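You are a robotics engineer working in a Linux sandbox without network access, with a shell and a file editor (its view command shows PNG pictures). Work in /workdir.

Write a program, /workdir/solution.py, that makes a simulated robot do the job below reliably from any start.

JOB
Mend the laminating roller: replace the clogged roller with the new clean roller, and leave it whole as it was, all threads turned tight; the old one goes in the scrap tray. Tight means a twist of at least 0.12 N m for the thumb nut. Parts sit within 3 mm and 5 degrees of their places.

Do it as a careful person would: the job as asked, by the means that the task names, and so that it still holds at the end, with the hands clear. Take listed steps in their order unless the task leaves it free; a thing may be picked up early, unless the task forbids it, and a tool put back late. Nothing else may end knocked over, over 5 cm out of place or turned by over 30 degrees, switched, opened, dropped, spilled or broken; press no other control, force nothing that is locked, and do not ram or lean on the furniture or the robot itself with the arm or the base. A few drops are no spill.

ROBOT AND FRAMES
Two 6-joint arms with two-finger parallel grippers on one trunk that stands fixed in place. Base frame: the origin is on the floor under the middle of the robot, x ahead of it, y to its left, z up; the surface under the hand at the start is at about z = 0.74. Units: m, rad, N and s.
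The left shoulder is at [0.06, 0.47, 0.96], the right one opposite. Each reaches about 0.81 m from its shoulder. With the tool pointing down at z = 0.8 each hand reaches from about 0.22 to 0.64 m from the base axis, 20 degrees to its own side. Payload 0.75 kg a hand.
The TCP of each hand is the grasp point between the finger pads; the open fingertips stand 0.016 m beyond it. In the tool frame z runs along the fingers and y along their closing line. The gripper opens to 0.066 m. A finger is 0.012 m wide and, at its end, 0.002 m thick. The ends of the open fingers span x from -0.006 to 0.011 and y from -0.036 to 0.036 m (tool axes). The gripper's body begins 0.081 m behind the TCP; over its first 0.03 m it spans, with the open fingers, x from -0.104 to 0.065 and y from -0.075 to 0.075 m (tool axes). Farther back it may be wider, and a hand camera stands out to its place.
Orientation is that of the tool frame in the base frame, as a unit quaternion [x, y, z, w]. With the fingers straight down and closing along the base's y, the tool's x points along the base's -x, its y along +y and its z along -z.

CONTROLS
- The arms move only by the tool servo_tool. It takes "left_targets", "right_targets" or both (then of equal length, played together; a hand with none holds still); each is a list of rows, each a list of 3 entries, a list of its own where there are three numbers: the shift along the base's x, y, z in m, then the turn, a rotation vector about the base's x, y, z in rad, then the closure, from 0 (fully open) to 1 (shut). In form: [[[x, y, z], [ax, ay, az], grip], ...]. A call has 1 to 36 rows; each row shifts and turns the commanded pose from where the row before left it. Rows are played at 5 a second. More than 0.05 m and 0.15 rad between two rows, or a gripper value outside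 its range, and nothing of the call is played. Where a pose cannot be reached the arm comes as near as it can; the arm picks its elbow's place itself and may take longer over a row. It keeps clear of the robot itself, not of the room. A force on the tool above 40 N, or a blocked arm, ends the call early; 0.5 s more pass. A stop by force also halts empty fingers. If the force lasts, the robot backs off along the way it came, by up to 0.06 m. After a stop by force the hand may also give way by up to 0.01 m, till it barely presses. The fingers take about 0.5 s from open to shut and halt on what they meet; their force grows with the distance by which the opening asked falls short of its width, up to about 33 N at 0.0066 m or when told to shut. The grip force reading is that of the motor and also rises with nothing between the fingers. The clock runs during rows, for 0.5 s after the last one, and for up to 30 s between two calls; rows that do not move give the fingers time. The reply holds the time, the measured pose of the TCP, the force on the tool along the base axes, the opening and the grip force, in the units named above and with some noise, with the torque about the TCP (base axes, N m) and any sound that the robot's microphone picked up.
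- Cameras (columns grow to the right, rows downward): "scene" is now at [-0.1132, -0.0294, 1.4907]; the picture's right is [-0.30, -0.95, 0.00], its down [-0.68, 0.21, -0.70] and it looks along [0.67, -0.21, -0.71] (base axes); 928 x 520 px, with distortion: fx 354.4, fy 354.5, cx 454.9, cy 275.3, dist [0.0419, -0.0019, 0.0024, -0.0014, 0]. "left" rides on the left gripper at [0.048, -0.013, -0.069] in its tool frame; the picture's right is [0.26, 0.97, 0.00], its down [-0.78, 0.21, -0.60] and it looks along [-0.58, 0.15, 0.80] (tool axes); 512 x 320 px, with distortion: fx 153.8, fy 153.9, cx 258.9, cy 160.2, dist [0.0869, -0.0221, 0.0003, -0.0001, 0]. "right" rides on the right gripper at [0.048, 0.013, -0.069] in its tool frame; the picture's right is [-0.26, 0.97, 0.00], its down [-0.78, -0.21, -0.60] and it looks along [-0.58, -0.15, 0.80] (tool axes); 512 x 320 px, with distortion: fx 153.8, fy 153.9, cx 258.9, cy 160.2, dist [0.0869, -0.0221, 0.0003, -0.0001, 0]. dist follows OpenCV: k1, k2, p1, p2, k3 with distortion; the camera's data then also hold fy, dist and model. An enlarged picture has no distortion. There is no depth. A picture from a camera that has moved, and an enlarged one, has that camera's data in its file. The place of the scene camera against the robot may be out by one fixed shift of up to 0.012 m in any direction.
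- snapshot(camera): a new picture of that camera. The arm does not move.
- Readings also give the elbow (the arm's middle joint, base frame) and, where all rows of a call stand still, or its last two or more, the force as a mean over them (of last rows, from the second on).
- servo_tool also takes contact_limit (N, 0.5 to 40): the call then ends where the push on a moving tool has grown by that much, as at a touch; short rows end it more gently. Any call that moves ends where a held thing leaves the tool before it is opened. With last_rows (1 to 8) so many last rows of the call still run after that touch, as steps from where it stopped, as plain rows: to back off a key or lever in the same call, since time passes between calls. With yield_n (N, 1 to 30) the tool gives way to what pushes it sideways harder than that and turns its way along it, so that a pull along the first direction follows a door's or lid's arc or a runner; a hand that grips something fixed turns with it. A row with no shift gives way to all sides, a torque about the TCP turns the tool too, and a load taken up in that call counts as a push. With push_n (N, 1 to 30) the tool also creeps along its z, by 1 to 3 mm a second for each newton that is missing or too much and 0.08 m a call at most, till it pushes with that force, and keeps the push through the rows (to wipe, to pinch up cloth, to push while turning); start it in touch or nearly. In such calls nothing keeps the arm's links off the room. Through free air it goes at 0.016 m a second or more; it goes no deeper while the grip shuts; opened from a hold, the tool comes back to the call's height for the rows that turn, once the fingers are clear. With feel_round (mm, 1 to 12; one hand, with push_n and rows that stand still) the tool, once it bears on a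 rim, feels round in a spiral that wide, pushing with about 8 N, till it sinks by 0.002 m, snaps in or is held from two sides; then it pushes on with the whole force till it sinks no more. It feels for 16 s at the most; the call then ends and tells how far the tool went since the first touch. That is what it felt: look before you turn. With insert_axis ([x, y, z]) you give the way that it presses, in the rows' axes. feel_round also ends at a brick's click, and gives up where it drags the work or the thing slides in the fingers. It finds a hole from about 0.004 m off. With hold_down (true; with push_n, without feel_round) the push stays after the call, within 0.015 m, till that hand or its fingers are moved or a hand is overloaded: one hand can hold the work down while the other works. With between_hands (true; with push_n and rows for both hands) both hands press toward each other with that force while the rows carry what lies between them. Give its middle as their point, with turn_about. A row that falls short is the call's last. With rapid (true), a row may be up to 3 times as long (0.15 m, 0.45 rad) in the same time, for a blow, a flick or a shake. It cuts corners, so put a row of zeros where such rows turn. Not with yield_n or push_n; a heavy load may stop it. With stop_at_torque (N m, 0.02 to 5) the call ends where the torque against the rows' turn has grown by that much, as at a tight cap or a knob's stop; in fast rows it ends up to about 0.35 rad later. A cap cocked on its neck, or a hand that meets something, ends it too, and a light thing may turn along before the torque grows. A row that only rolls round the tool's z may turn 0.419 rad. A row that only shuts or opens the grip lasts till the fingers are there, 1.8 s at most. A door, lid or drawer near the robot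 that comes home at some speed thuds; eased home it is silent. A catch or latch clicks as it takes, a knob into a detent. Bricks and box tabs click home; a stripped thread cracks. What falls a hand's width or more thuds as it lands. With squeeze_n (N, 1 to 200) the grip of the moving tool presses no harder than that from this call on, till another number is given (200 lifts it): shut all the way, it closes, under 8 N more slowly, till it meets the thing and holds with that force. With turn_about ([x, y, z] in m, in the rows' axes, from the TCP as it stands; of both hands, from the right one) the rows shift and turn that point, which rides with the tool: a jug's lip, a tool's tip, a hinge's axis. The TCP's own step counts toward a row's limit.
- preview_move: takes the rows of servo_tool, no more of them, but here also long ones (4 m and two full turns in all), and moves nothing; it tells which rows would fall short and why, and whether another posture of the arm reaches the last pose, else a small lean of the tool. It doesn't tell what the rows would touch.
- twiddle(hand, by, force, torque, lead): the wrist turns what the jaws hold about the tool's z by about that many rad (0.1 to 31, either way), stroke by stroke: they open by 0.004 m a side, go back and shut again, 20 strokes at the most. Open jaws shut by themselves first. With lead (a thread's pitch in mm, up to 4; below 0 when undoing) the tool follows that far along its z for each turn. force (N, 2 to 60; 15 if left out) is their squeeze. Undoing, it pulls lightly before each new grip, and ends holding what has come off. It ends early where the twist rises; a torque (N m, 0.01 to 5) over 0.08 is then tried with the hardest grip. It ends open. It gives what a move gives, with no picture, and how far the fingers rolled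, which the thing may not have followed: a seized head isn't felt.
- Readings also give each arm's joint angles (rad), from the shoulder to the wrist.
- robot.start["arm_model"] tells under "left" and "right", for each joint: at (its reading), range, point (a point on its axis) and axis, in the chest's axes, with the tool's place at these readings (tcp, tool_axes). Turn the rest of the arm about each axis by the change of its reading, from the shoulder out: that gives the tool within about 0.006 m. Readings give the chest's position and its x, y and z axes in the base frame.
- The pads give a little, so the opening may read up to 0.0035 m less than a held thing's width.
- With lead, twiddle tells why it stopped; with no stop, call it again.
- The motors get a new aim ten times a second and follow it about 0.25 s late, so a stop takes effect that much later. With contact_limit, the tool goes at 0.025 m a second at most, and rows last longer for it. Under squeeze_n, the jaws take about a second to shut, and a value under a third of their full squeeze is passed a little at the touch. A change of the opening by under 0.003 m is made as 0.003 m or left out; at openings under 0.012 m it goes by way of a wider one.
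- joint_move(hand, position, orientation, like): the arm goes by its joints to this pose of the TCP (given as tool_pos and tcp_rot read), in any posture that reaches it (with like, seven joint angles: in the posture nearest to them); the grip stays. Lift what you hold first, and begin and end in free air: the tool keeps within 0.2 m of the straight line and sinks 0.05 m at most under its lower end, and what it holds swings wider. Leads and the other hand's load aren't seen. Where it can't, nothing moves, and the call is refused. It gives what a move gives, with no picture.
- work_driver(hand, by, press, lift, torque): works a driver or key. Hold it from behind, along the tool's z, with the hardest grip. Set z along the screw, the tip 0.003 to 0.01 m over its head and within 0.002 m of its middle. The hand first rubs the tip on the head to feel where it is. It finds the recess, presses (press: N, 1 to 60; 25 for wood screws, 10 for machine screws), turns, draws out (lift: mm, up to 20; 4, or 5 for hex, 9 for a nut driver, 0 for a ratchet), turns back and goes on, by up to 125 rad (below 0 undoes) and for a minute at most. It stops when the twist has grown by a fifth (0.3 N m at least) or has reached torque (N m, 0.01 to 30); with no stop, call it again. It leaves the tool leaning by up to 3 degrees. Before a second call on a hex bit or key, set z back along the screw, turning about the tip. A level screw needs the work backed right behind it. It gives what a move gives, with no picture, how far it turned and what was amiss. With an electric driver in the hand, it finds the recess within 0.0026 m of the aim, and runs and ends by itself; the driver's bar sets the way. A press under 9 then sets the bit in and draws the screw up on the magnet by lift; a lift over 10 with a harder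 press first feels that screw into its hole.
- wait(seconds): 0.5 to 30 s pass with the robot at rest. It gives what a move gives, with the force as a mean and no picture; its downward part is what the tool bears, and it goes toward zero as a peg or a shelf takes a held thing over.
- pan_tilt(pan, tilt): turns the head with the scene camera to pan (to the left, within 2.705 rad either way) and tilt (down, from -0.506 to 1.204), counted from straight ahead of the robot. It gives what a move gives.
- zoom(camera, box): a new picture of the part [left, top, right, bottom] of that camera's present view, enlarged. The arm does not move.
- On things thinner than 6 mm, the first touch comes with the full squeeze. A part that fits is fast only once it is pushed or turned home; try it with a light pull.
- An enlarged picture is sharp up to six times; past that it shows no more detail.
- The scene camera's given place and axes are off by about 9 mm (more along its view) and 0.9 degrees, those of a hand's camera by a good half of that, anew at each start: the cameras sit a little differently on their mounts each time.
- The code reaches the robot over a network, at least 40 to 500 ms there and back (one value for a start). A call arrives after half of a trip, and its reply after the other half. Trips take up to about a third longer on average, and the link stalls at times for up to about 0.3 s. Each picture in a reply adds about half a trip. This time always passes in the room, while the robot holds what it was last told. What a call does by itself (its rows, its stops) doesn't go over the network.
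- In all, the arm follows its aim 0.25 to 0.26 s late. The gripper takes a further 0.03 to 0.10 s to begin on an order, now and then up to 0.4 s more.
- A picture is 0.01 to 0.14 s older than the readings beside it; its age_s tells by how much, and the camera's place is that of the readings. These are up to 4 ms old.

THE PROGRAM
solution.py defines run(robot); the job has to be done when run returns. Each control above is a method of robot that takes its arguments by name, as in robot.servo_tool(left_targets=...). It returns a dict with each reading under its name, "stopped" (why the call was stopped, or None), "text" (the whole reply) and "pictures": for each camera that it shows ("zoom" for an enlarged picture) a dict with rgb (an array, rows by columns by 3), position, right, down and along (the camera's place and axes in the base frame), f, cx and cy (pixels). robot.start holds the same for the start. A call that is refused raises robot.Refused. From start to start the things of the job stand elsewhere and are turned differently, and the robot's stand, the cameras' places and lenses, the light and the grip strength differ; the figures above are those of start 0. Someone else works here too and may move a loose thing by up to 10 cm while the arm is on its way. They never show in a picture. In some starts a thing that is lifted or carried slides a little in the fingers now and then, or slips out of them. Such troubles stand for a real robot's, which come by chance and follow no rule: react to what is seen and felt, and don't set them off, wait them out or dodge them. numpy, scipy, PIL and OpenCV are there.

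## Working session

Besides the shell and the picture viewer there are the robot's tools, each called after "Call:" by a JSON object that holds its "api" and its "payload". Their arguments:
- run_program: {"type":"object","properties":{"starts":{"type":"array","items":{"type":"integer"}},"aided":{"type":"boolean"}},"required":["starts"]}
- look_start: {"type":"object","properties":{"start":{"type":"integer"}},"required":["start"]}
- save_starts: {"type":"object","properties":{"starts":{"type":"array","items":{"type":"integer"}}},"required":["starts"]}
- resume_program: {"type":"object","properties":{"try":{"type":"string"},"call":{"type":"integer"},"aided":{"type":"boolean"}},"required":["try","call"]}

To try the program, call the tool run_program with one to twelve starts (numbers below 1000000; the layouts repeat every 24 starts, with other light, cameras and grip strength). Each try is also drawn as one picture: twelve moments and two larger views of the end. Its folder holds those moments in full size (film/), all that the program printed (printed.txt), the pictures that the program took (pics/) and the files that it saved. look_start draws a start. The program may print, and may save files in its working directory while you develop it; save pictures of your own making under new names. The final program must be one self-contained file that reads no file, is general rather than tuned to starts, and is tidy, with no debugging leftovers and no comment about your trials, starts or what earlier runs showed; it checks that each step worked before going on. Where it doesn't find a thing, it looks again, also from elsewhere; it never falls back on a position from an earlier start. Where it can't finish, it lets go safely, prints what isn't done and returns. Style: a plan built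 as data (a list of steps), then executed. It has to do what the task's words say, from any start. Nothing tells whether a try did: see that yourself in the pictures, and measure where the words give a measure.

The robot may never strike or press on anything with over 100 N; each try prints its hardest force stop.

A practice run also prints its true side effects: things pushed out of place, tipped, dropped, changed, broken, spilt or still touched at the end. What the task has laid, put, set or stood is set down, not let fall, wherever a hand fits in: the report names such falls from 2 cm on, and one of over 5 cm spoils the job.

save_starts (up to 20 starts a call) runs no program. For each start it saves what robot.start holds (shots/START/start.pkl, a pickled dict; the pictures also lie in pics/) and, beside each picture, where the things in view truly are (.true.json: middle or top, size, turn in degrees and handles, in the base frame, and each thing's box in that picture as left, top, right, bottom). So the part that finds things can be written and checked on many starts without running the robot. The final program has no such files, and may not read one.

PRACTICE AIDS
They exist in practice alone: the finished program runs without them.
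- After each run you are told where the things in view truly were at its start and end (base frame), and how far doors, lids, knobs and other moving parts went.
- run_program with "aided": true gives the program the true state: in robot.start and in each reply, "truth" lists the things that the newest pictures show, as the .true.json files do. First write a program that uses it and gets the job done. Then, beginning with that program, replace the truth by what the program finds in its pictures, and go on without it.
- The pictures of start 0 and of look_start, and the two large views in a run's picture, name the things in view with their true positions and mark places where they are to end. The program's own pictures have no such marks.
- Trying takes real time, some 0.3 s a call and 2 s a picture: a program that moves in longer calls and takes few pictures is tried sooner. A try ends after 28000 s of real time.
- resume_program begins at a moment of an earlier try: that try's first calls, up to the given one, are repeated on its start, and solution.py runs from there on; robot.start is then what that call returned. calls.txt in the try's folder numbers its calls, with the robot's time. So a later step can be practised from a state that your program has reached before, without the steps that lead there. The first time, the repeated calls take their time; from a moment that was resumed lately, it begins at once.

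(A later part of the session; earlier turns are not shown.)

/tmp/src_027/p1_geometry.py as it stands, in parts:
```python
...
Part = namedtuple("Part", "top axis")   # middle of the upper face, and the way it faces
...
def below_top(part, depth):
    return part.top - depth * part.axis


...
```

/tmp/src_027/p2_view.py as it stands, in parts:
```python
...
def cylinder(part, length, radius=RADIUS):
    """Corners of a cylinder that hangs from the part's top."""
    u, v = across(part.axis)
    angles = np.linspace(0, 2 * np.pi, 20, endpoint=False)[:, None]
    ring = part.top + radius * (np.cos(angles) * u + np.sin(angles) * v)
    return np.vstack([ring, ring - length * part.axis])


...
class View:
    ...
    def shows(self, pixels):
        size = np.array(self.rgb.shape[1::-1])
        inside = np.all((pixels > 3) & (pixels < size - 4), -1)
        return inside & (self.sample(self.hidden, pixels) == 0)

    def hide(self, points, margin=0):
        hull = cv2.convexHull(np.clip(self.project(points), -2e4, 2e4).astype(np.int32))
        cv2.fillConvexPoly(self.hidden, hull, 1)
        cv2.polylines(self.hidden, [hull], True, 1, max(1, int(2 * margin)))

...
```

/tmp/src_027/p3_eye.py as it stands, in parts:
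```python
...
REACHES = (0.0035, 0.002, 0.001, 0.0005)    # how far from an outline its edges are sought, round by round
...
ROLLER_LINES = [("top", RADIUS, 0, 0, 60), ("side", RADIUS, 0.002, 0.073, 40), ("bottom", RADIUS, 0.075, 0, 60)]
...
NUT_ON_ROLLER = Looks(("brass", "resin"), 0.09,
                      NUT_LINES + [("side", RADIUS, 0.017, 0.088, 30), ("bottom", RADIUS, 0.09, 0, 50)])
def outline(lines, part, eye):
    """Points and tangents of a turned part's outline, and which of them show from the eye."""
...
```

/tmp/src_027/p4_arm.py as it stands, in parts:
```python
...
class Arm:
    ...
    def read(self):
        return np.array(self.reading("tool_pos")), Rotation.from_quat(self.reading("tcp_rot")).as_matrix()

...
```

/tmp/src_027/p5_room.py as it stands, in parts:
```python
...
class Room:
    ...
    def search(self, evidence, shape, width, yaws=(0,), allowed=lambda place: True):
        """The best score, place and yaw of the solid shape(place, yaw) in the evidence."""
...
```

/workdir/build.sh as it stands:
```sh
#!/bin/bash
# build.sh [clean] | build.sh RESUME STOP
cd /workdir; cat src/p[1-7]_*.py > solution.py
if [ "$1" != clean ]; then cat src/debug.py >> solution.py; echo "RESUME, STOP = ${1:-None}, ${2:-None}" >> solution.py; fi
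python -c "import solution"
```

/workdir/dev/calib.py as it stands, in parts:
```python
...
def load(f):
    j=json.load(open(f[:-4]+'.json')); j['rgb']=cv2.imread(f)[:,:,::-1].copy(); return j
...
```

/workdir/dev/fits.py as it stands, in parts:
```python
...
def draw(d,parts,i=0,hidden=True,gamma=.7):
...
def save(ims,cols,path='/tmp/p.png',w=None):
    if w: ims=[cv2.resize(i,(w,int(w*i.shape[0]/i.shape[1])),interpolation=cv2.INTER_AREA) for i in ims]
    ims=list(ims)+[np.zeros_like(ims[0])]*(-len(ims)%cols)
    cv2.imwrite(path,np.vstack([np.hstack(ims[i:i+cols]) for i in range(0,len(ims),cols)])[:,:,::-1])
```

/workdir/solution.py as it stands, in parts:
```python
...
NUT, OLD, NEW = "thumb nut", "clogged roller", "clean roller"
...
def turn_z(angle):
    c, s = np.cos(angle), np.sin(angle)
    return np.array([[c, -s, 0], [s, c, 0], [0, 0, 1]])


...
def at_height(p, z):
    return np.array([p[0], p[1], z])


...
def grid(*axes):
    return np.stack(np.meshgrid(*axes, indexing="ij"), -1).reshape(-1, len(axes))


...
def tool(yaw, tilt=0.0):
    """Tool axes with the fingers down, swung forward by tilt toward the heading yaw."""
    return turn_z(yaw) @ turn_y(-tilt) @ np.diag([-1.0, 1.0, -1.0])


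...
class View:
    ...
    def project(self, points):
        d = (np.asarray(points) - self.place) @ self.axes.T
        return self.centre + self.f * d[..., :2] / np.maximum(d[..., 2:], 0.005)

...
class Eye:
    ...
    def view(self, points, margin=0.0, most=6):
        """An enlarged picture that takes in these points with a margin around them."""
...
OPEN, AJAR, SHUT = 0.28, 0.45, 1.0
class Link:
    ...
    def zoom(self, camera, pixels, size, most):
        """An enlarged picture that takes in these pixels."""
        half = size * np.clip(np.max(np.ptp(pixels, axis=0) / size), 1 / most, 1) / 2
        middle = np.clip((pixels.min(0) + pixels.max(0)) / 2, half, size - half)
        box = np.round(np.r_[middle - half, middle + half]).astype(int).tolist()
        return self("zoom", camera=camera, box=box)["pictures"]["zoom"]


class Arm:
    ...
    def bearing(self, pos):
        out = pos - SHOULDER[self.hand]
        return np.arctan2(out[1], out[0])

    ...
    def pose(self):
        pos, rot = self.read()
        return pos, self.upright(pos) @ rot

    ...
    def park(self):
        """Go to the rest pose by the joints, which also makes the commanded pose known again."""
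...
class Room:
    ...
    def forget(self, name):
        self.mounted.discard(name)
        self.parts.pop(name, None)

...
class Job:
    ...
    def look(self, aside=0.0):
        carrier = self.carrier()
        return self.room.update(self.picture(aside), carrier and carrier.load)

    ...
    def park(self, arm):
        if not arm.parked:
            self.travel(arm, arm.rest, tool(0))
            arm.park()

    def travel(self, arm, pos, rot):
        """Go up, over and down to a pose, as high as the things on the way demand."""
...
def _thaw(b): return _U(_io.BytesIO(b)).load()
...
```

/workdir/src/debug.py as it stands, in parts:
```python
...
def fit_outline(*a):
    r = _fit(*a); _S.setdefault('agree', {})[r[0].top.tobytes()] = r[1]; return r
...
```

```bash
cd /workdir; L=runs/028_start85/log.txt; sed -n 1,50p $L | cut -c1-190; grep -n "feel_down aim\|fit.*brass\|TROUBLE\|####" $L | sed -n '22,200p' | cut -c1-170
```

```text
#### step 0 look over the bench call 0
1 1 l survey/park [ 332.6  118.5 1071.8] F [-3.2, 4.5, -2.8] Mz 0.01 w 0.0661  
2 3 l survey/park [ 332.3  468.5 1114.8] F [3.0, -1.5, 2.4] Mz 0.1 w 0.0661  
3 4 l attempt/survey [ 331.2  468.6 1114.3] F [1.5, 0.1, 0.1] Mz 0.01 w 0.0481  
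4 5 r survey/park [ 365.4 -199.7 1072. ] F [-2.1, -3.1, -2.0] Mz -0.04 w 0.0661  
5 7 r survey/park [ 333.2 -468.8 1115.4] F [3.6, 0.4, 1.7] Mz -0.03 w 0.0661  
6 8 r attempt/survey [ 332.4 -468.8 1115.1] F [3.6, 0.9, 1.9] Mz -0.03 w 0.0481  
  look 1 axle [418.9 -15.4] tray [347.  104.9] stand [508.1 105.6] {'clean': [536.0, 28.0, 778.0]}
#### step 1 measure the nut on the axle call 9
10 18 r travel/move [420.2 -14.7 926.1] F [0.3, 0.3, 0.2] Mz -0.01 w 0.0481  
11 20 r travel/move [419.7 -17.  910.5] F [3.5, 5.2, 0.8] Mz 0.0 w 0.0481  
  calib right 0.93 [ 48.8  15.1 -71.7]
> sight
  fit 1 ('brass', 'resin') off None top None axis None foot None agree 0.00
## TROUBLE in measure_thread call 15 : the hand's camera does not show the nut
16 24 r let_go/jaws [419.7 -17.1 910.6] F [4.0, 3.5, -0.4] Mz 0.01 w 0.0481  
17 26 r let_go/move [419.3 -16.2 961. ] F [0.1, -0.9, -1.3] Mz -0.02 w 0.0481  
18 32 r travel/move [ 323.9 -471.4 1124.2] F [-2.4, 0.8, -2.5] Mz 0.04 w 0.0481  
19 34 r travel/move [ 333.4 -468.5 1117.3] F [0.4, 0.3, -2.1] Mz 0.01 w 0.0481  
20 35 r park/park [ 331.7 -468.5 1115.6] F [3.3, -0.1, 1.8] Mz 0.06 w 0.0481  
21 41 r travel/move [419.1 -17.3 920.5] F [1.6, 2.8, -0.2] Mz -0.02 w 0.0481  
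22 43 r travel/move [420.6 -15.2 915.7] F [-2.6, -3.4, -1.4] Mz 0.0 w 0.0481  
> sight
  fit 2 ('brass', 'resin') off None top None axis None foot None agree 0.00
## TROUBLE in measure_thread call 23 : the hand's camera does not show the nut
24 46 r let_go/jaws [420.7 -15.1 915.9] F [-2.1, -2.0, -1.3] Mz 0.04 w 0.0481  
25 48 r let_go/move [420.4 -13.9 966.9] F [-2.5, -4.0, -2.1] Mz -0.03 w 0.0481  
26 55 r travel/move [ 324.8 -470.5 1123.2] F [-1.9, -1.2, -1.9] Mz 0.04 w 0.0481  
27 56 r travel/move [ 331.5 -469.7 1114.8] F [-0.8, 0.8, -1.9] Mz 0.0 w 0.0481  
28 57 r park/park [ 331.3 -469.7 1114.9] F [2.6, -0.9, 0.3] Mz 0.01 w 0.0481  
29 64 r travel/move [418.5 -16.3 921. ] F [3.7, 5.4, 0.9] Mz -0.03 w 0.0481  
30 66 r travel/move [420.1 -13.7 912.8] F [2.7, 3.2, 0.3] Mz 0.03 w 0.0481  
> sight
  fit 3 ('brass', 'resin') off [  6.3 -31.3   9.3] top [  8.7 -31.5  62.1] axis [ -4.7  -0.5 -57.1] foot [ 14.8 -30.9 136.8] agree 0.43
  < sight [442.9 -36.4 850.5] lean [-0.5 -4.3  0. ]
32 75 r measure_thread/move [442.8 -38.1 882.8] F [3.3, 3.5, 0.3] Mz 0.0 w 0.0481  
> sight
  fit 4 ('brass', 'resin') off [-7.4 -3.6  0.8] top [-7.7 -4.7 33.2] axis [  1.4  -1.8 -57.3] foot [ -9.5  -2.4 108.1] agree 0.69
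  < sight [434.3 -35.2 849.6] lean [ 0.4 -4.3  0. ]
34 77 r measure_thread/move [431.3 -34.7 863.3] F [-4.5, -4.8, -1.1] Mz -0.01 w 0.0481  
> sight
  fit 5 ('brass', 'resin') off [-0.3 -1.  -0.9] top [ 2.4  0.6 12.8] axis [ -0.3  -0.5 -57.3] foot [ 2.7  1.2 87.8] agree 0.65
  < sight [433.6 -34.3 850.5] lean [ 0.9 -4.4  0. ]
#### step 2 unscrew the thumb nut and lay it aside call 35
36 79 r reach_nut/jaws [431.4 -34.7 863.6] F [-3.3, -4.2, -1.1] Mz 0.02 w 0.0481  
> sight
  fit 6 ('brass',) off [-2.4 -0.7 -5.9] top [-0.2 -0.2  4.2] axis [ -1.9  -0.9 -57.3] foot [ 0.3  0.  18.2] agree 0.73
  < sight [431.1 -34.6 859.4] lean [ 0.9 -4.4  0. ]
38 82 r reach_nut/move [430.2 -34.5 863.6] F [3.5, 3.3, -0.1] Mz -0.05 w 0.0481  
39 84 r regrip_nut/jaws [430.1 -34.5 863.8] F [-0.5, 0.1, -1.1] Mz -0.08 w 0.036  
147:  fit 17 ('brass',) off [ 0.1  0.  -0.2] top [-0.  -0.3  5.6] axis [ -0.2  -1.5 -57.3] foot [ 0.   0.1 19.6] agree 0.97
158:#### step 3 pull the clogged roller off the axle call 128
193:#### step 4 set the clogged roller down in the scrap tray call 160
211:#### step 5 slide the clean roller on the axle call 175
248:  < feel_down aim [427.1 -27.1 904.8] touch None end [-0.8  1.  -8.1]
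269:#### step 6 screw the thumb nut on and tighten it call 221
280:  fit 31 ('brass',) off [ 3.4  0.6 -9. ] top [11.4  1.8 44.4] axis [  1.7  -0.5 -57.3] foot [11.   1.9 58.3] agree 0.81
284:  fit 32 ('brass',) off [-0.7  1.3  1.1] top [ 1.1  0.  30. ] axis [ -1.6   1.7 -57.3] foot [ 1.5 -0.4 43.9] agree 0.87
288:  fit 33 ('brass',) off [ 1.   1.  -0.3] top [1.9 0.6 8.2] axis [ -1.7   2.8 -57.2] foot [ 2.3 -0.1 22.2] agree 0.87
295:  fit 34 ('brass',) off [-1.  -0.2  1.1] top [ 1.8 -0.2  5.1] axis [  0.   -0.5 -57.3] foot [ 1.8 -0.1 19.1] agree 0.98
299:  fit 35 ('brass',) off [-0.2 -0.   0.3] top [ 1.6 -0.2  5.4] axis [  0.5  -0.2 -57.3] foot [ 1.5 -0.2 19.4] agree 0.98
318:  < feel_down aim [432.1 -35.  866.8] touch [0.8 0.6 6.2] end [0.8 0.6 6.2]
325:  < feel_down aim [431.6 -35.5 866.8] touch [0.3 0.  5.8] end [0.3 0.  5.8]
345:  < feel_down aim [431.1 -34.  866.8] touch [-0.7 -0.5  4.9] end [-0.7 -0.5  4.9]
365:  < feel_down aim [432.6 -36.5 866.8] touch [ 1.1 -0.1  6.2] end [ 1.1 -0.1  6.2]
367:  fit 36 ('brass',) off [-1.4  0.1 -1.2] top [ 0.2 -0.2  4.1] axis [  1.3  -0.4 -57.3] foot [-0.2 -0.1 18.1] agree 0.98
386:  < feel_down aim [432.4 -36.  865.6] touch [0.6 0.4 6.4] end [0.6 0.4 6.4]
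407:  < feel_down aim [433.4 -32.5 865.6] touch [1.  0.3 5.2] end [1.  0.3 5.2]
420:  < feel_down aim [432.4 -33.  865.6] touch [ 0.7 -0.9  3.6] end [ 0.7 -0.9  3.6]
430:  < feel_down aim [435.9 -34.  865.6] touch [0.5 0.  4.9] end [0.5 0.  4.9]
432:  fit 37 ('brass',) off [-3.6 -0.2  1.3] top [-3.4 -0.4  5.4] axis [  2.6   4.4 -57.1] foot [-4.1 -1.5 19.4] agree 0.74
442:  < feel_down aim [434.6 -34.7 867.1] touch [0.5 0.8 4.9] end [0.5 0.8 4.9]
455:  < feel_down aim [435.6 -30.7 867.1] touch [-0.   0.   5.4] end [-0.   0.   5.4]
463:  < feel_down aim [436.1 -35.7 867.1] touch [1.5 1.4 5.2] end [1.5 1.4 5.2]
470:  < feel_down aim [436.1 -36.2 867.1] touch [1.4 0.9 4.5] end [1.4 0.9 4.5]
472:  fit 38 ('brass',) off [ 5.8  0.7 -5.9] top [ 2.3  0.3 -0.5] axis [ 10.9  -1.  -56.2] foot [-0.4  0.6 13.3] agree 0.72
490:  < feel_down aim [429.9 -37.2 860.6] touch [-0.4  1.6  6. ] end [-0.4  1.6  6. ]
509:  < feel_down aim [430.4 -37.7 860.6] touch [-1.2  1.9  6.1] end [-1.2  1.9  6.1]
528:  < feel_down aim [430.4 -37.7 860.6] touch [-1.1  1.9  6.2] end [-1.1  1.9  6.2]
547:  < feel_down aim [430.9 -38.2 860.6] touch [-1.9  2.3  6.4] end [-1.9  2.3  6.4]
549:## TROUBLE in screw_nut_on call 460 : stopped in row 3 (right hand): the arm was blocked; the commanded pose is now the measured one
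551:  fit 39 ('brass',) off [-2.  -0.3  1.7] top [ 0.3 -0.   1.2] axis [  8.9  -2.3 -56.6] foot [-1.9  0.5 15. ] agree 0.82
555:  fit 40 ('brass',) off [ 0.3  0.  -0.1] top [0.5 0.  1.1] axis [  9.6  -2.4 -56.4] foot [-1.8  0.6 14.9] agree 0.89
573:  < feel_down aim [432.9 -34.5 862.5] touch [-0.9 -0.6  2.4] end [-0.9 -0.6  2.4]
582:  < feel_down aim [433.4 -34.  862.5] touch [0.3 0.1 4.1] end [0.3 0.1 4.1]
589:  < feel_down aim [433.4 -35.5 862.5] touch [-0.1  0.9  3.8] end [-0.1  0.9  3.8]
606:  < feel_down aim [431.9 -33.  862.5] touch [ 0.2 -1.4  2.3] end [ 0.2 -1.4  2.3]
608:  fit 41 ('brass',) off [ 2.9  0.8 -3.1] top [ 3.5  0.8 -2. ] axis [ 18.    0.7 -54.4] foot [-1.   0.6 11.2] agree 0.51
626:  < feel_down aim [431.9 -35.9 858.5] touch [-1.   1.6  6.9] end [-1.   1.6  6.9]
645:  < feel_down aim [431.9 -36.4 858.5] touch [-0.6  1.6  5.1] end [-0.6  1.6  5.1]
667:  < feel_down aim [429.9 -32.4 858.5] touch [ 2.9 -2.1 -0.3] end [ 3.  -2.1 -0.5]
687:  < feel_down aim [429.9 -32.4 858.5] touch [2.8 0.6 4.2] end [2.8 0.6 4.2]
689:  fit 42 ('brass',) off [-0.4  0.2 -5.3] top [ 3.1  1.  -7.4] axis [ 25.7   2.9 -51.1] foot [-3.2  0.3  5.1] agree 0.70
690:## TROUBLE in screw_nut_on call 584 : the thumb nut has turned in the fingers
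692:  fit 43 ('brass',) off [ 0.9  0.1 -1.5] top [ 3.9  1.2 -8.8] axis [ 27.4   2.8 -50.3] foot [-2.8  0.5  3.5] agree 0.75
693:## TROUBLE in screw_nut_on call 586 : the right hand cannot set the thumb nut down there
695:  fit 44 ('brass',) off None top None axis None foot None agree 0.00
696:  fit 45 ('brass',) off [-0.9 -0.4  1.5] top [ 3.1  0.8 -7.3] axis [ 27.9   2.7 -50. ] foot [-3.8  0.2  4.9] agree 0.79
697:## TROUBLE in screw_nut_on call 589 : the right hand cannot set the thumb nut down there
699:  fit 46 ('brass',) off [ 0.2 -0.  -0.3] top [ 3.2  0.8 -7.6] axis [ 29.1   0.9 -49.4] foot [-3.9  0.6  4.4] agree 0.75
700:## TROUBLE in screw_nut_on call 591 : the right hand cannot set the thumb nut down there
702:  fit 47 ('brass',) off [ 0.3  0.1 -0.2] top [ 3.5  1.  -7.8] axis [ 31.8  -1.5 -47.6] foot [-4.2  1.3  3.8] agree 0.79
703:## TROUBLE in give_up call 593 : the right hand cannot set the thumb nut down there
705:  fit 48 ('brass',) off [-0.2 -0.1  0.2] top [ 3.4  0.9 -7.7] axis [ 32.8  -2.6 -46.9] foot [-4.6  1.5  3.8] agree 0.78
706:## TROUBLE in give_up call 595 : the right hand cannot set the thumb nut down there
708:  fit 49 ('brass',) off [-0.1 -0.   0.2] top [ 3.3  0.8 -7.5] axis [ 33.   -2.7 -46.8] foot [-4.8  1.5  3.9] agree 0.77
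709:## TROUBLE in give_up call 597 : the right hand cannot set the thumb nut down there
711:  fit 50 ('brass',) off [0.  0.  0.1] top [ 3.3  0.9 -7.4] axis [ 34.   -3.7 -46. ] foot [-5.   1.8  3.8] agree 0.79
712:## TROUBLE in give_up call 599 : the right hand cannot set the thumb nut down there
714:  fit 51 ('brass',) off [ 0.  -0.  -0.1] top [ 3.3  0.9 -7.5] axis [ 33.5  -3.  -46.4] foot [-4.9  1.6  3.8] agree 0.77
715:## TROUBLE in give_up call 601 : the right hand cannot set the thumb nut down there
717:  fit 52 ('brass',) off [ 0.1  0.  -0.1] top [ 3.4  0.9 -7.7] axis [ 33.2  -2.8 -46.6] foot [-4.7  1.6  3.7] agree 0.79
```

```bash
cd /workdir; cat dev/fits.py; cat mont.py; ls runs/028_start83/pics | tail -5; ls runs/028_start83/film
```

```text
"""replay saved fits: from dev.fits import *"""
import pickle,glob,sys,time
exec(''.join(open('/workdir/src/'+f).read() for f in ('p1_geometry.py','p2_view.py','p3_eye.py')))
np.set_printoptions(precision=1,suppress=True,linewidth=200)
class L:
    def __init__(s,d): s.d=d; s.i=0; s.state={d['hand']+'_gripper_width':d['width']}
    def zoom(s,*a):
        p=s.d['pics'][min(s.i,len(s.d['pics'])-1)]; s.i+=1; return p
def looks_of(d):
    c=d['colours']
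    if c[0]=='brass': return NUT_ON_ROLLER if len(c)>1 else LOOKS[NUT]
    return LOOKS[OLD] if c[0]=='resin' else LOOKS[NEW]
def eye_of(d):
    e=Eye(L(d),d['hand']); e.place,e.axes,e.bench=d['place'],d['axes'],d['bench']; return e
def replay(f,guess=None,**kk):
    d=pickle.load(open(f,'rb')); e=eye_of(d); k=dict(d['k']); k.update(kk)
    if len(d['pics'])<3: k.pop('fine',None)
    return d,e,e.measure(looks_of(d),guess or Part(*d['guess']),d['doubt'],**k)
def draw(d,parts,i=0,hidden=True,gamma=.7):
    e=eye_of(d); v=View(d['pics'][i],e.place,e.axes,e.bench); e.without_fingers(v)
    im=(255*(v.rgb/255.)**gamma).astype(np.uint8).copy()
    if hidden: im[v.hidden>0,2]=110
    for r,col in zip(parts,((0,255,0),(255,0,0),(255,255,0))):
        if r is None: continue
        P,_,ok=outline(looks_of(d).lines,Part(*r),v.place)
        for p in v.project(P[ok]): cv2.circle(im,(int(p[0]*16),int(p[1]*16)),14,col,-1,cv2.LINE_AA,4)
    return im,v
def save(ims,cols,path='/tmp/p.png',w=None):
    if w: ims=[cv2.resize(i,(w,int(w*i.shape[0]/i.shape[1])),interpolation=cv2.INTER_AREA) for i in ims]
    ims=list(ims)+[np.zeros_like(ims[0])]*(-len(ims)%cols)
    cv2.imwrite(path,np.vstack([np.hstack(ims[i:i+cols]) for i in range(0,len(ims),cols)])[:,:,::-1])
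import sys
from PIL import Image, ImageDraw
def mont(files, out, cols=2, w=None):
    ims=[Image.open(f).convert('RGB') for f in files]
    if w: ims=[i.resize((w,int(i.height*w/i.width)),Image.LANCZOS) for i in ims]
    W=max(i.width for i in ims); H=max(i.height for i in ims)
    rows=(len(ims)+cols-1)//cols
    M=Image.new('RGB',(W*cols,H*rows))
    for k,i in enumerate(ims):
        M.paste(i,((k%cols)*W,(k//cols)*H))
        ImageDraw.Draw(M).text(((k%cols)*W+3,(k//cols)*H+3),'/'.join(files[k].split('/')[-3::2]),fill=(255,255,0))
    M.save(out)
if __name__=='__main__':
    mont(sys.argv[4:],sys.argv[1],int(sys.argv[2]),int(sys.argv[3]) or None)
342_zoom.png
354_zoom.json
354_zoom.png
366_zoom.json
366_zoom.png
00_0s.png
01_28s.png
02_54s.png
03_82s.png
04_114s.png
05_148s.png
06_189s.png
07_239s.png
08_297s.png
09_396s.png
10_493s.png
11_608s.png
```

```bash
cd /workdir; python - <<'E'
exec(open('dev/fits.py').read())
ims=[]
for r,n in (('85',1),('85',3),('85',4),('85',5),('85',6),('85',35),('83',35),('83',36),('93',36)):
    d=pickle.load(open(f'runs/028_start{r}/fit{n:03d}.pkl','rb')); ims.append(draw(d,[d['r']],hidden=False)[0])
save(ims,3)
E
```

```text
(no output)
```

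View /tmp/p.png

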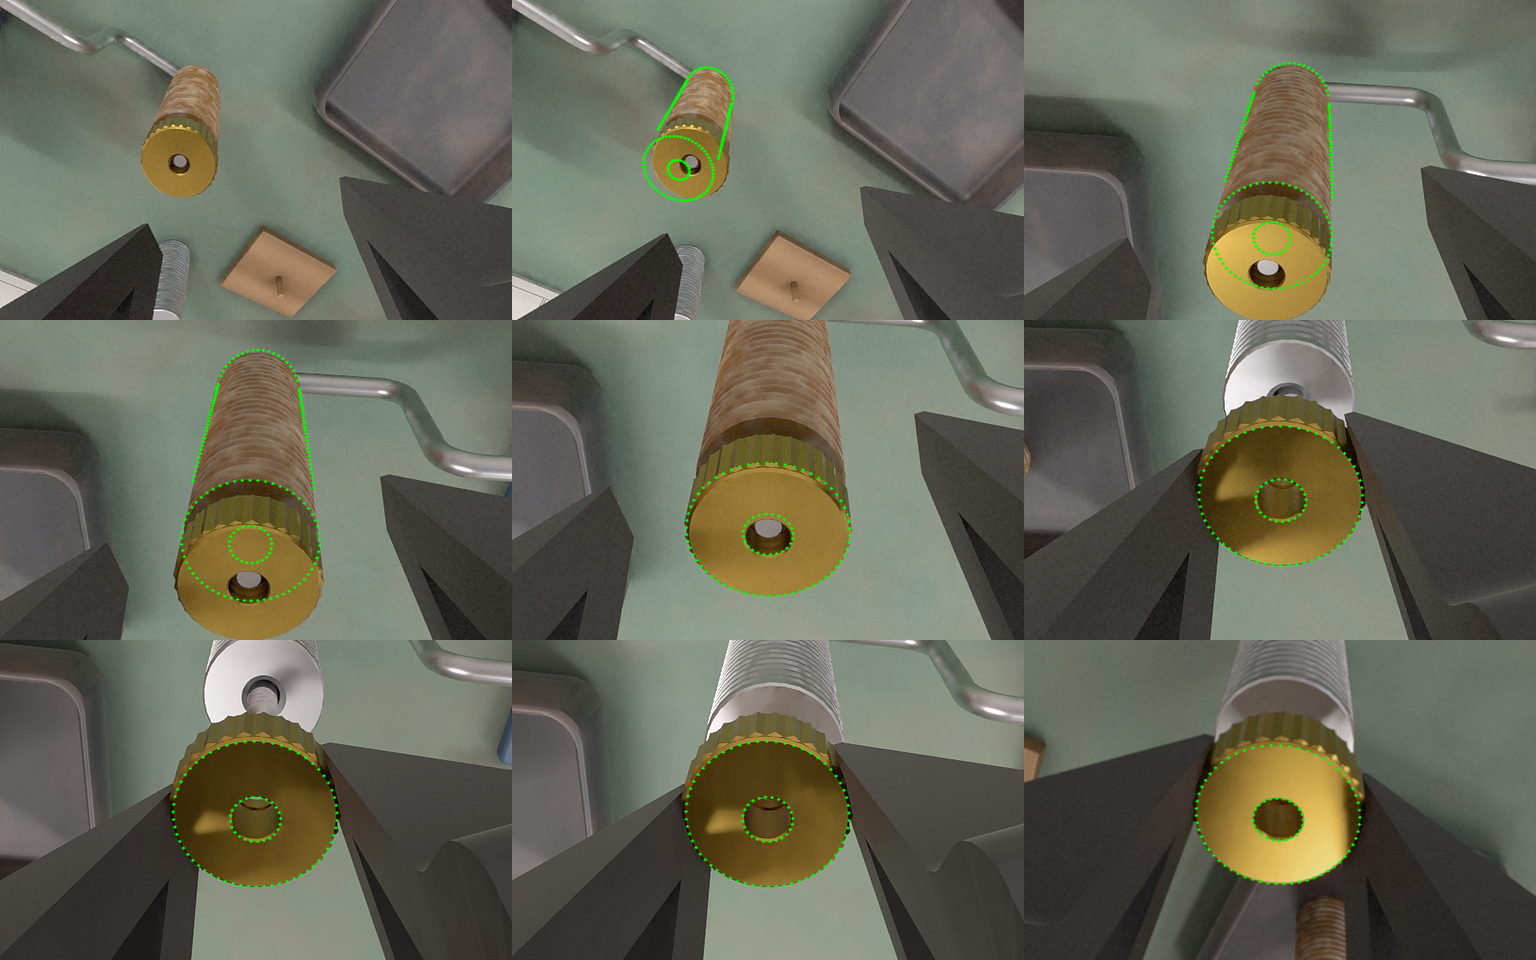

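```bash
cd /workdir; python - <<'E'
from PIL import Image
import json,glob
for s in (83,89,93):
    print(Image.open(f'runs/028_start{s}/film.png').size, Image.open(sorted(glob.glob(f'runs/028_start{s}/film/*'))[-1]).size)
E
python - <<'E'
exec(open('/workdir/dev/fits.py').read())
import glob
ims=[]
for s in (83,89,93):
    fs=sorted(glob.glob(f'/workdir/runs/028_start{s}/fit*.pkl'))
    d=pickle.load(open(fs[-1],'rb')); ims.append(draw(d,[],hidden=False)[0])
save(ims,3)
E
```

```text
(1280, 1000) (640, 400)
(1280, 1000) (640, 400)
(1280, 1000) (640, 400)
```

View /workdir/runs/028_start93/film.png

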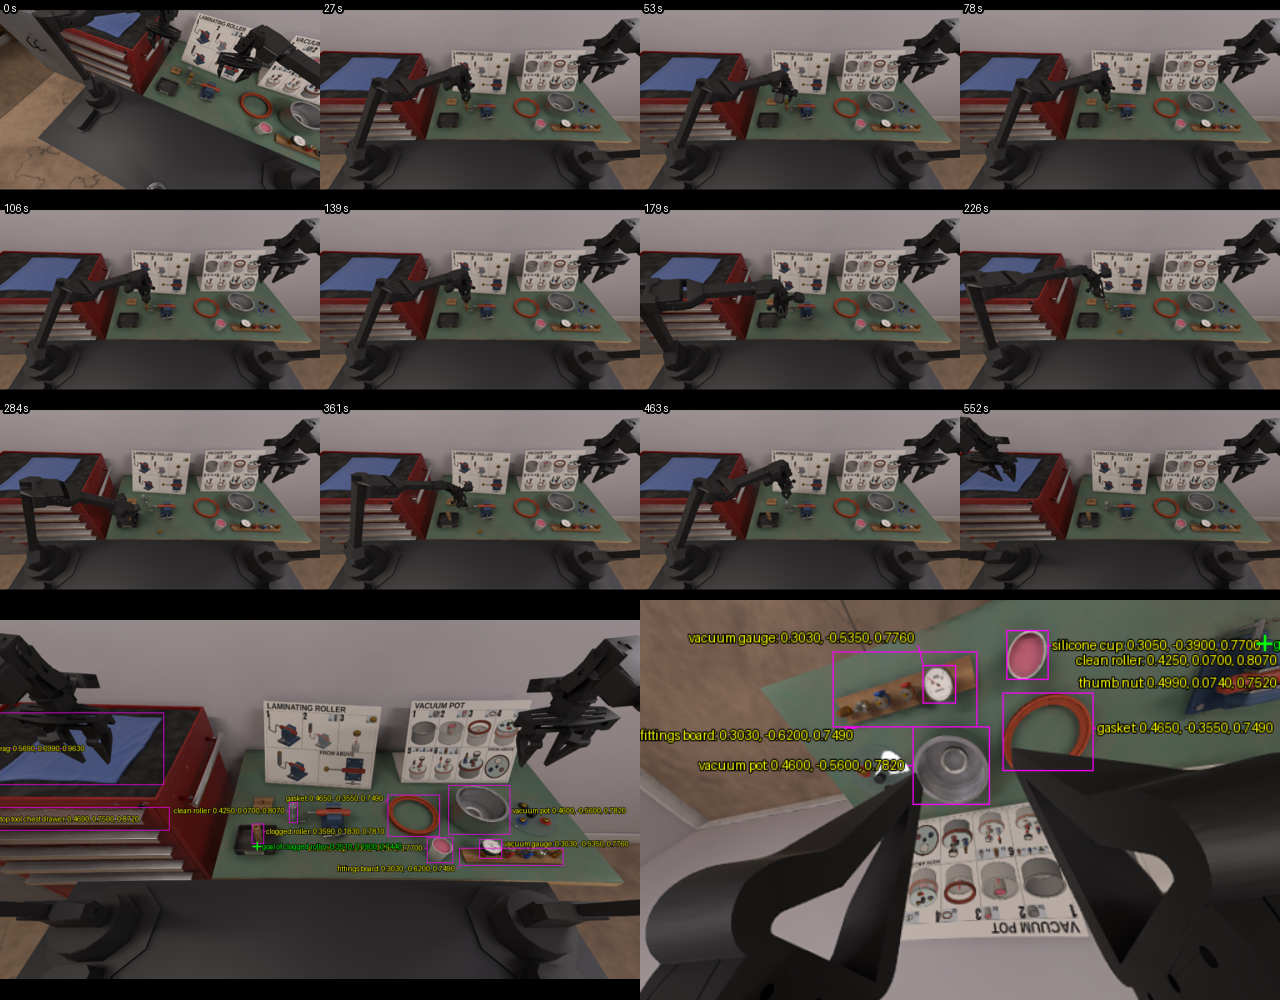

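```bash
cd /workdir; tail -2 runs/028_start83/calls.txt; tail -1 runs/028_start89/calls.txt;  tail -1 runs/028_start93/calls.txt
cat > /tmp/scratch.py <<'E'
def run(robot):
    here=np.array(robot.start['left_tool_pos']); clock=robot.start['clock']
    name,step,nut={608:('028_start83',6,[.409,.002]),295:('028_start89',2,[.42,.062]),552:('028_start93',6,[.499,.074])}[min((608,295,552),key=lambda t:abs(t-clock))]
    d=_pk.load(open(f'/workdir/runs/{name}/step{step}.pkl','rb')); job=_thaw(d['job']); job.link.robot=robot; job.link.state=robot.start
    for a in job.arms:
        a.load=None; a.closure=OPEN; a.park()
    job.room.forget(NUT); job.look(); print(job.room.parts)
    p=np.r_[nut,.747]; arm=job.nut_arm
    job.link.zoom('scene',job.camera.project(p+grid([-.02,.02],[-.02,.02],[0])),np.array([928,520]),6)
    for h in (.93,):
        for yaw in (0,1.2):
            rot=tool(arm.bearing(p))@turn_z(yaw); job.travel(arm,at_height(p,h)-.0*rot[:,0],rot)
            pos,rot=arm.pose(); arm.eye.view(rot.T@(p-pos),.025)
E
./build.sh None None; cat /tmp/scratch.py >> solution.py
```

```text
327 606.9 s servo_tool
328 607.8 s joint_move
134 295.2 s joint_move
309 551.6 s joint_move
```

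Call:
{"api": "resume_program", "payload": {"try": "028_start89", "call": 134}}

```text
start 89: the program ran to its end; ended at 313 s after 10 calls; force stops 0; side effects: none; picture: runs/029_start89/film.png
truly, at the start (base frame, m): clean roller middle [0.305, -0.056, 0.777], turned -62.0 degrees; thumb nut middle [0.425, 0.02, 0.853], turned -90.0 degrees; clogged roller middle [0.425, 0.02, 0.807], turned -90.0 degrees; scrap top [0.35, 0.14, 0.744], turned -90.0 degrees; scrap tray middle [0.35, 0.14, 0.756], turned -90.0 degrees; roller stand middle [0.515, 0.14, 0.755], turned -90.0 degrees; silicone cup middle [0.305, -0.44, 0.77], turned -90.0 degrees; gasket middle [0.465, -0.405, 0.749], turned -90.0 degrees; roller leaflet middle [0.701, 0.026, 0.873], turned -92.0 degrees
truly, at the end (base frame, m): clean roller middle [0.305, -0.056, 0.777], turned -62.0 degrees; thumb nut middle [0.42, 0.062, 0.747], turned -175.0 degrees; clogged roller middle [0.425, 0.02, 0.807], turned -90.0 degrees; scrap top [0.348, 0.143, 0.744], turned -89.0 degrees; scrap tray middle [0.348, 0.143, 0.756], turned -89.0 degrees; roller stand middle [0.515, 0.14, 0.755], turned -90.0 degrees; roller leaflet middle [0.701, 0.026, 0.873], turned -92.0 degrees; vacuum gauge middle [0.303, -0.585, 0.776], turned -90.0 degrees; silicone cup middle [0.305, -0.44, 0.77], turned -90.0 degrees; gasket middle [0.465, -0.405, 0.749], turned -90.0 degrees; vacuum pot middle [0.46, -0.61, 0.782], turned -90.0 degrees; fittings board middle [0.303, -0.67, 0.749], turned -90.0 degrees
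truly, parts that move: top tool chest drawer slides from 0 (shut) to 375 (open) mm: 0 at the start, 0 to 0 on the way, 0 at the end; second tool chest drawer slides from 0 (shut) to 375 (open) mm: 0 at the start, 0 to 0 on the way, 0 at the end
{'clogged roller': Part(top=array([0.4, 0. , 0.8]), axis=array([0., 0., 1.])), 'clean roller': Part(top=array([ 0.3, -0.1,  0.8]), axis=array([0., 0., 1.])), 'thumb nut': Part(top=array([0.4, 0.1, 0.8]), axis=array([0., 0., 1.]))}
```

Call:
{"api": "resume_program", "payload": {"try": "028_start93", "call": 309}}

```text
start 93: the program ran to its end; ended at 568 s after 10 calls; force stops 0; side effects: none; picture: runs/030_start93/film.png
truly, at the start (base frame, m): clean roller middle [0.516, 0.1, 0.777], turned 91.0 degrees; thumb nut middle [0.425, 0.07, 0.853], turned -90.0 degrees; clogged roller middle [0.425, 0.07, 0.807], turned -90.0 degrees; scrap top [0.35, 0.19, 0.744], turned -90.0 degrees; scrap tray middle [0.35, 0.19, 0.756], turned -90.0 degrees; roller stand middle [0.515, 0.19, 0.755], turned -90.0 degrees; silicone cup middle [0.305, -0.39, 0.77], turned -90.0 degrees; gasket middle [0.465, -0.355, 0.749], turned -90.0 degrees; roller leaflet middle [0.708, -0.022, 0.873], turned -95.0 degrees
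truly, at the end (base frame, m): clean roller middle [0.425, 0.07, 0.807], turned 100.0 degrees; thumb nut middle [0.499, 0.074, 0.752], turned 33.0 degrees; clogged roller middle [0.359, 0.183, 0.781], turned 25.0 degrees; scrap top [0.351, 0.19, 0.744], turned -90.0 degrees; roller stand middle [0.515, 0.19, 0.755], turned -90.0 degrees; roller leaflet middle [0.708, -0.022, 0.873], turned -95.0 degrees; scrap tray middle [0.351, 0.19, 0.756], turned -90.0 degrees; vacuum gauge middle [0.303, -0.535, 0.776], turned -90.0 degrees; silicone cup middle [0.305, -0.39, 0.77], turned -90.0 degrees; vacuum pot middle [0.46, -0.56, 0.782], turned -90.0 degrees; fittings board middle [0.303, -0.62, 0.749], turned -90.0 degrees; gasket middle [0.465, -0.355, 0.749], turned -90.0 degrees
truly, parts that move: top tool chest drawer slides from 0 (shut) to 375 (open) mm: 0 at the start, 0 to 0 on the way, 0 at the end
{'clogged roller': Part(top=array([0.4, 0.2, 0.8]), axis=array([0., 0., 1.])), 'clean roller': Part(top=array([0.4, 0.1, 0.8]), axis=array([0., 0., 1.]))}
```

Call:
{"api": "resume_program", "payload": {"try": "028_start83", "call": 328}}

```text
start 83: the program ran to its end; ended at 627 s after 11 calls; force stops 0; side effects: none; picture: runs/031_start83/film.png
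truly, at the start (base frame, m): clean roller middle [0.575, -0.006, 0.777], turned -114.0 degrees; thumb nut middle [0.425, -0.03, 0.853], turned -90.0 degrees; clogged roller middle [0.425, -0.03, 0.807], turned -90.0 degrees; scrap top [0.35, 0.09, 0.744], turned -90.0 degrees; scrap tray middle [0.35, 0.09, 0.756], turned -90.0 degrees; roller stand middle [0.515, 0.09, 0.755], turned -90.0 degrees; silicone cup middle [0.305, -0.49, 0.77], turned -90.0 degrees; roller leaflet middle [0.723, -0.033, 0.873], turned -90.0 degrees; gasket middle [0.465, -0.455, 0.749], turned -90.0 degrees
truly, at the end (base frame, m): clean roller middle [0.425, -0.03, 0.807], turned -149.0 degrees; thumb nut middle [0.409, 0.002, 0.747], turned -129.0 degrees; clogged roller middle [0.355, 0.093, 0.781], turned -168.0 degrees; scrap top [0.349, 0.091, 0.744], turned -89.0 degrees; scrap tray middle [0.349, 0.091, 0.756], turned -89.0 degrees; roller stand middle [0.515, 0.09, 0.755], turned -90.0 degrees; rag middle [0.569, 0.599, 0.963], its own corners [[0.404, 0.768, 0.964], [0.401, 0.445, 0.963], [0.724, 0.436, 0.964], [0.727, 0.76, 0.963]], 100% lying open; roller leaflet middle [0.723, -0.033, 0.873], turned -90.0 degrees; top tool chest drawer middle [0.469, 0.65, 0.872], slid to 0.0 (shut 0.0, open 0.375); second tool chest drawer middle [0.469, 0.65, 0.779], slid to 0.0 (shut 0.0, open 0.375)
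truly, parts that move: top tool chest drawer slides from 0 (shut) to 375 (open) mm: 0 at the start, 0 to 0 on the way, 0 at the end; second tool chest drawer slides from 0 (shut) to 375 (open) mm: 0 at the start, 0 to 0 on the way, 0 at the end
{'clogged roller': Part(top=array([0.4, 0.1, 0.8]), axis=array([0., 0., 1.])), 'clean roller': Part(top=array([ 0.4, -0. ,  0.8]), axis=array([0., 0., 1.])), 'thumb nut': Part(top=array([0.4, 0. , 0.8]), axis=array([0., 0., 1.]))}
```

```bash
cd /workdir; python mont.py /tmp/p.png 3 500 $(for r in 029_start89 030_start93 031_start83; do ls runs/$r/pics/*zoom.png | tail -3; done)
```

```text
(no output)
```

View /tmp/p.png

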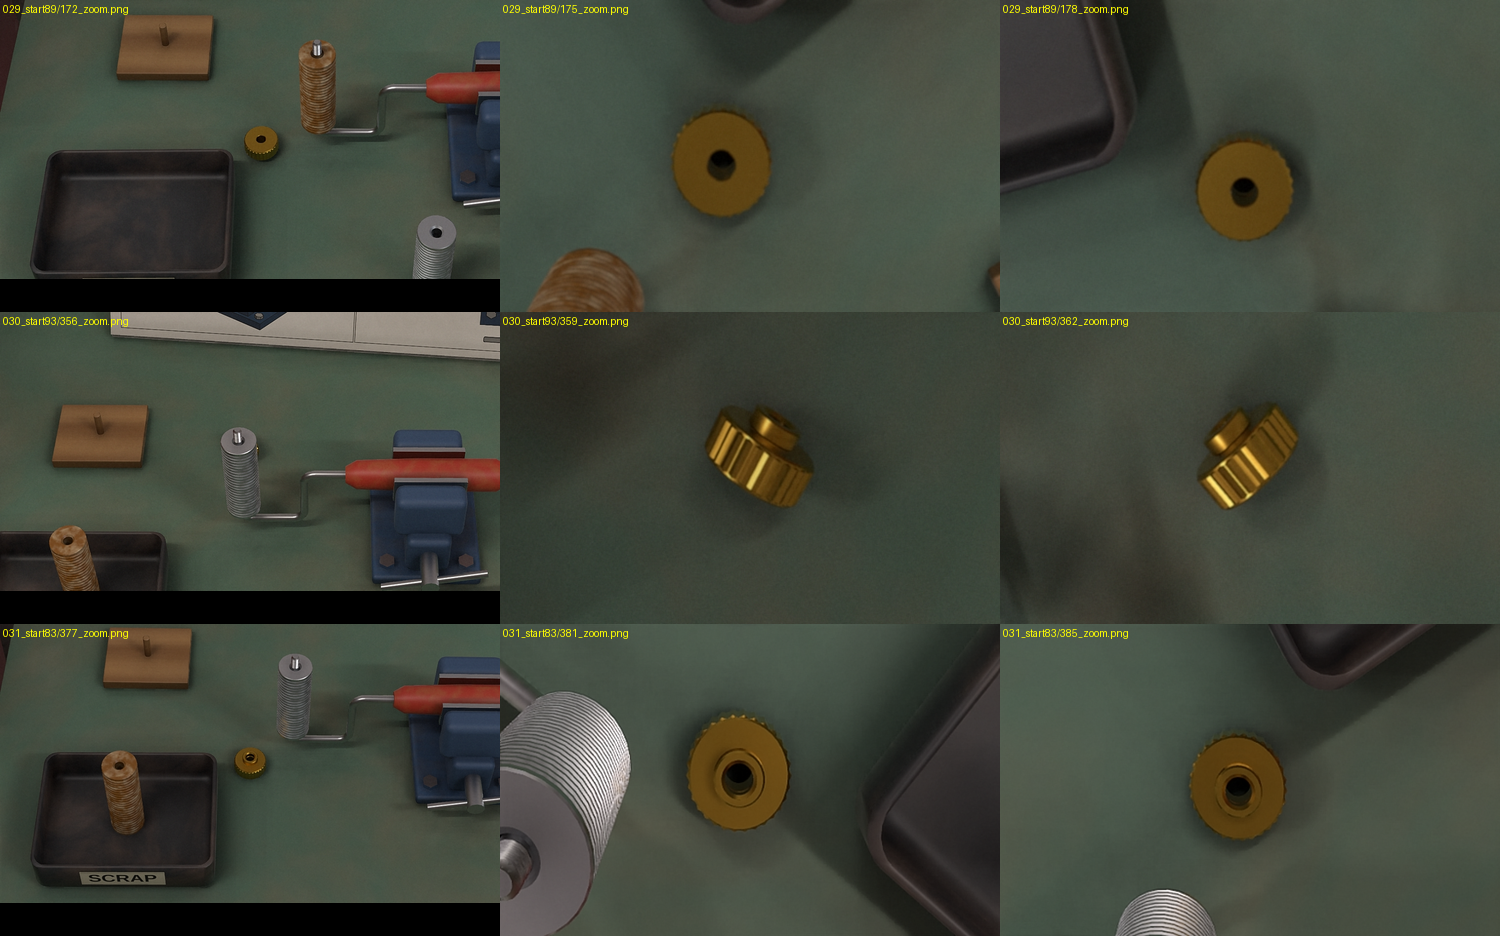

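```bash
cd /workdir
cat > dev/rel.py <<'E'
exec(open('/workdir/dev/fits.py').read())
import re
ims=[]
for r in sorted(glob.glob('/workdir/runs/02[678]_*')):
    T=open(r+'/log.txt').read().split('\n')
    for i,l in enumerate(T):
        if 'fed thumb' in l:
            n=int(re.search(r'fit (\d+)',T[i-1])[1]); d=pickle.load(open(f'{r}/fit{n:03d}.pkl','rb')); nut=Part(*d['r'])
            im,v=draw(d,[nut],hidden=False); v.hide(cylinder(nut,.009,.013),2)
            best=None
            for dz in (.018,.021,.024,.027):
                f,a=fit_outline([v],ROLLER_LINES,Part(below_top(nut,dz),nut.axis),REACHES[1:],.03)
                if best is None or a>best[1]: best=f,a
            f,a=best; foot=below_top(nut,.014); h=(foot-f.top)@f.axis
            print(r[-11:],l[22:],'| h %.1f'%(h*1000),'lat',(foot-f.top-h*f.axis)[:2]*1000,'agree %.2f'%a)
            P,_,ok=outline(ROLLER_LINES,f,v.place); px=v.project(P); ok&=v.shows(px)
            for p in px[ok]: cv2.circle(im,(int(p[0]*16),int(p[1]*16)),14,(255,0,0),-1,cv2.LINE_AA,4)
            ims.append(im[:200,100:412])
save(ims,5)
E
python dev/rel.py
```

```text
026_start48 s 1 foot-tip [-0.6  0.4 -4.3] | h 12.4 lat [0.2 0.2] agree 0.97
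026_start56 s 1 foot-tip [ 0.2 -0.2 -3.6] | h 12.2 lat [ 0.3 -0.2] agree 0.97
026_start63 s 2 foot-tip [-0.2  0.5 -3. ] | h 10.0 lat [ 0.7 -0.2] agree 0.92
026_start66 s 3 foot-tip [-0.4  0.8 -3.1] | h 5.1 lat [-0.9 -0.9] agree 0.99
027_start50 s 3 foot-tip [-0.   1.6 -3.9] | h 6.5 lat [-1.1 -0.6] agree 0.94
027_start52 s 1 foot-tip [-0.   0.4 -4.2] | h 6.8 lat [-0.2  0.1] agree 0.96
027_start54 s 1 foot-tip [-0.1  0.1 -5.7] | h 4.3 lat [-1.3 -0.2] agree 0.96
027_start55 s 4 foot-tip [-0.9  0.5 -3.1] | h 11.1 lat [ 0.1 -0.6] agree 0.86
027_start57 s 3 foot-tip [ 0.3  0.4 -3.6] | h 12.3 lat [0.4 0.1] agree 0.82
027_start58 s 1 foot-tip [-1.   0.2 -3.6] | h 8.4 lat [ 0.2 -0.7] agree 0.91
027_start64 s 1 foot-tip [ 0.1  0.2 -3.8] | h 11.9 lat [0.8 0.6] agree 0.95
027_start67 s 2 foot-tip [-0.2 -0.1 -3.9] | h 10.2 lat [-1.1  0. ] agree 0.93
027_start68 s 5 foot-tip [-0.9  0.7 -3.5] | h 6.5 lat [-1.2  0.8] agree 0.89
027_start70 s 1 foot-tip [-0.9  0.2 -3.9] | h 4.7 lat [-1.2 -0.3] agree 0.95
028_start75 s 1 foot-tip [-0.6  1.3 -7.3] | h 4.5 lat [-2.1  0.9] agree 0.97
028_start77 s 1 foot-tip [-1.6 -0.2 -3.5] | h 7.2 lat [-1.9 -0.6] agree 0.82
028_start81 s 2 foot-tip [-1.1 -0.4 -4.6] | h 6.9 lat [-0.7  0.7] agree 0.89
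028_start83 s 1 foot-tip [-0.5  0.2 -3.6] | h 10.9 lat [0.2 0. ] agree 0.88
028_start84 s 5 foot-tip [ 0.2  2.3 -4.4] | h 5.4 lat [-1.8 -0.2] agree 0.94
028_start86 s 2 foot-tip [-0.5  1.3 -3.5] | h 7.8 lat [-1.   0.5] agree 0.87
028_start93 s 1 foot-tip [-0.4  0.7 -3.5] | h 6.2 lat [-1.2  0.3] agree 0.90
028_start95 s 3 foot-tip [-1.4 -0.3 -3.5] | h 9.9 lat [-0.8 -0.5] agree 0.96
```

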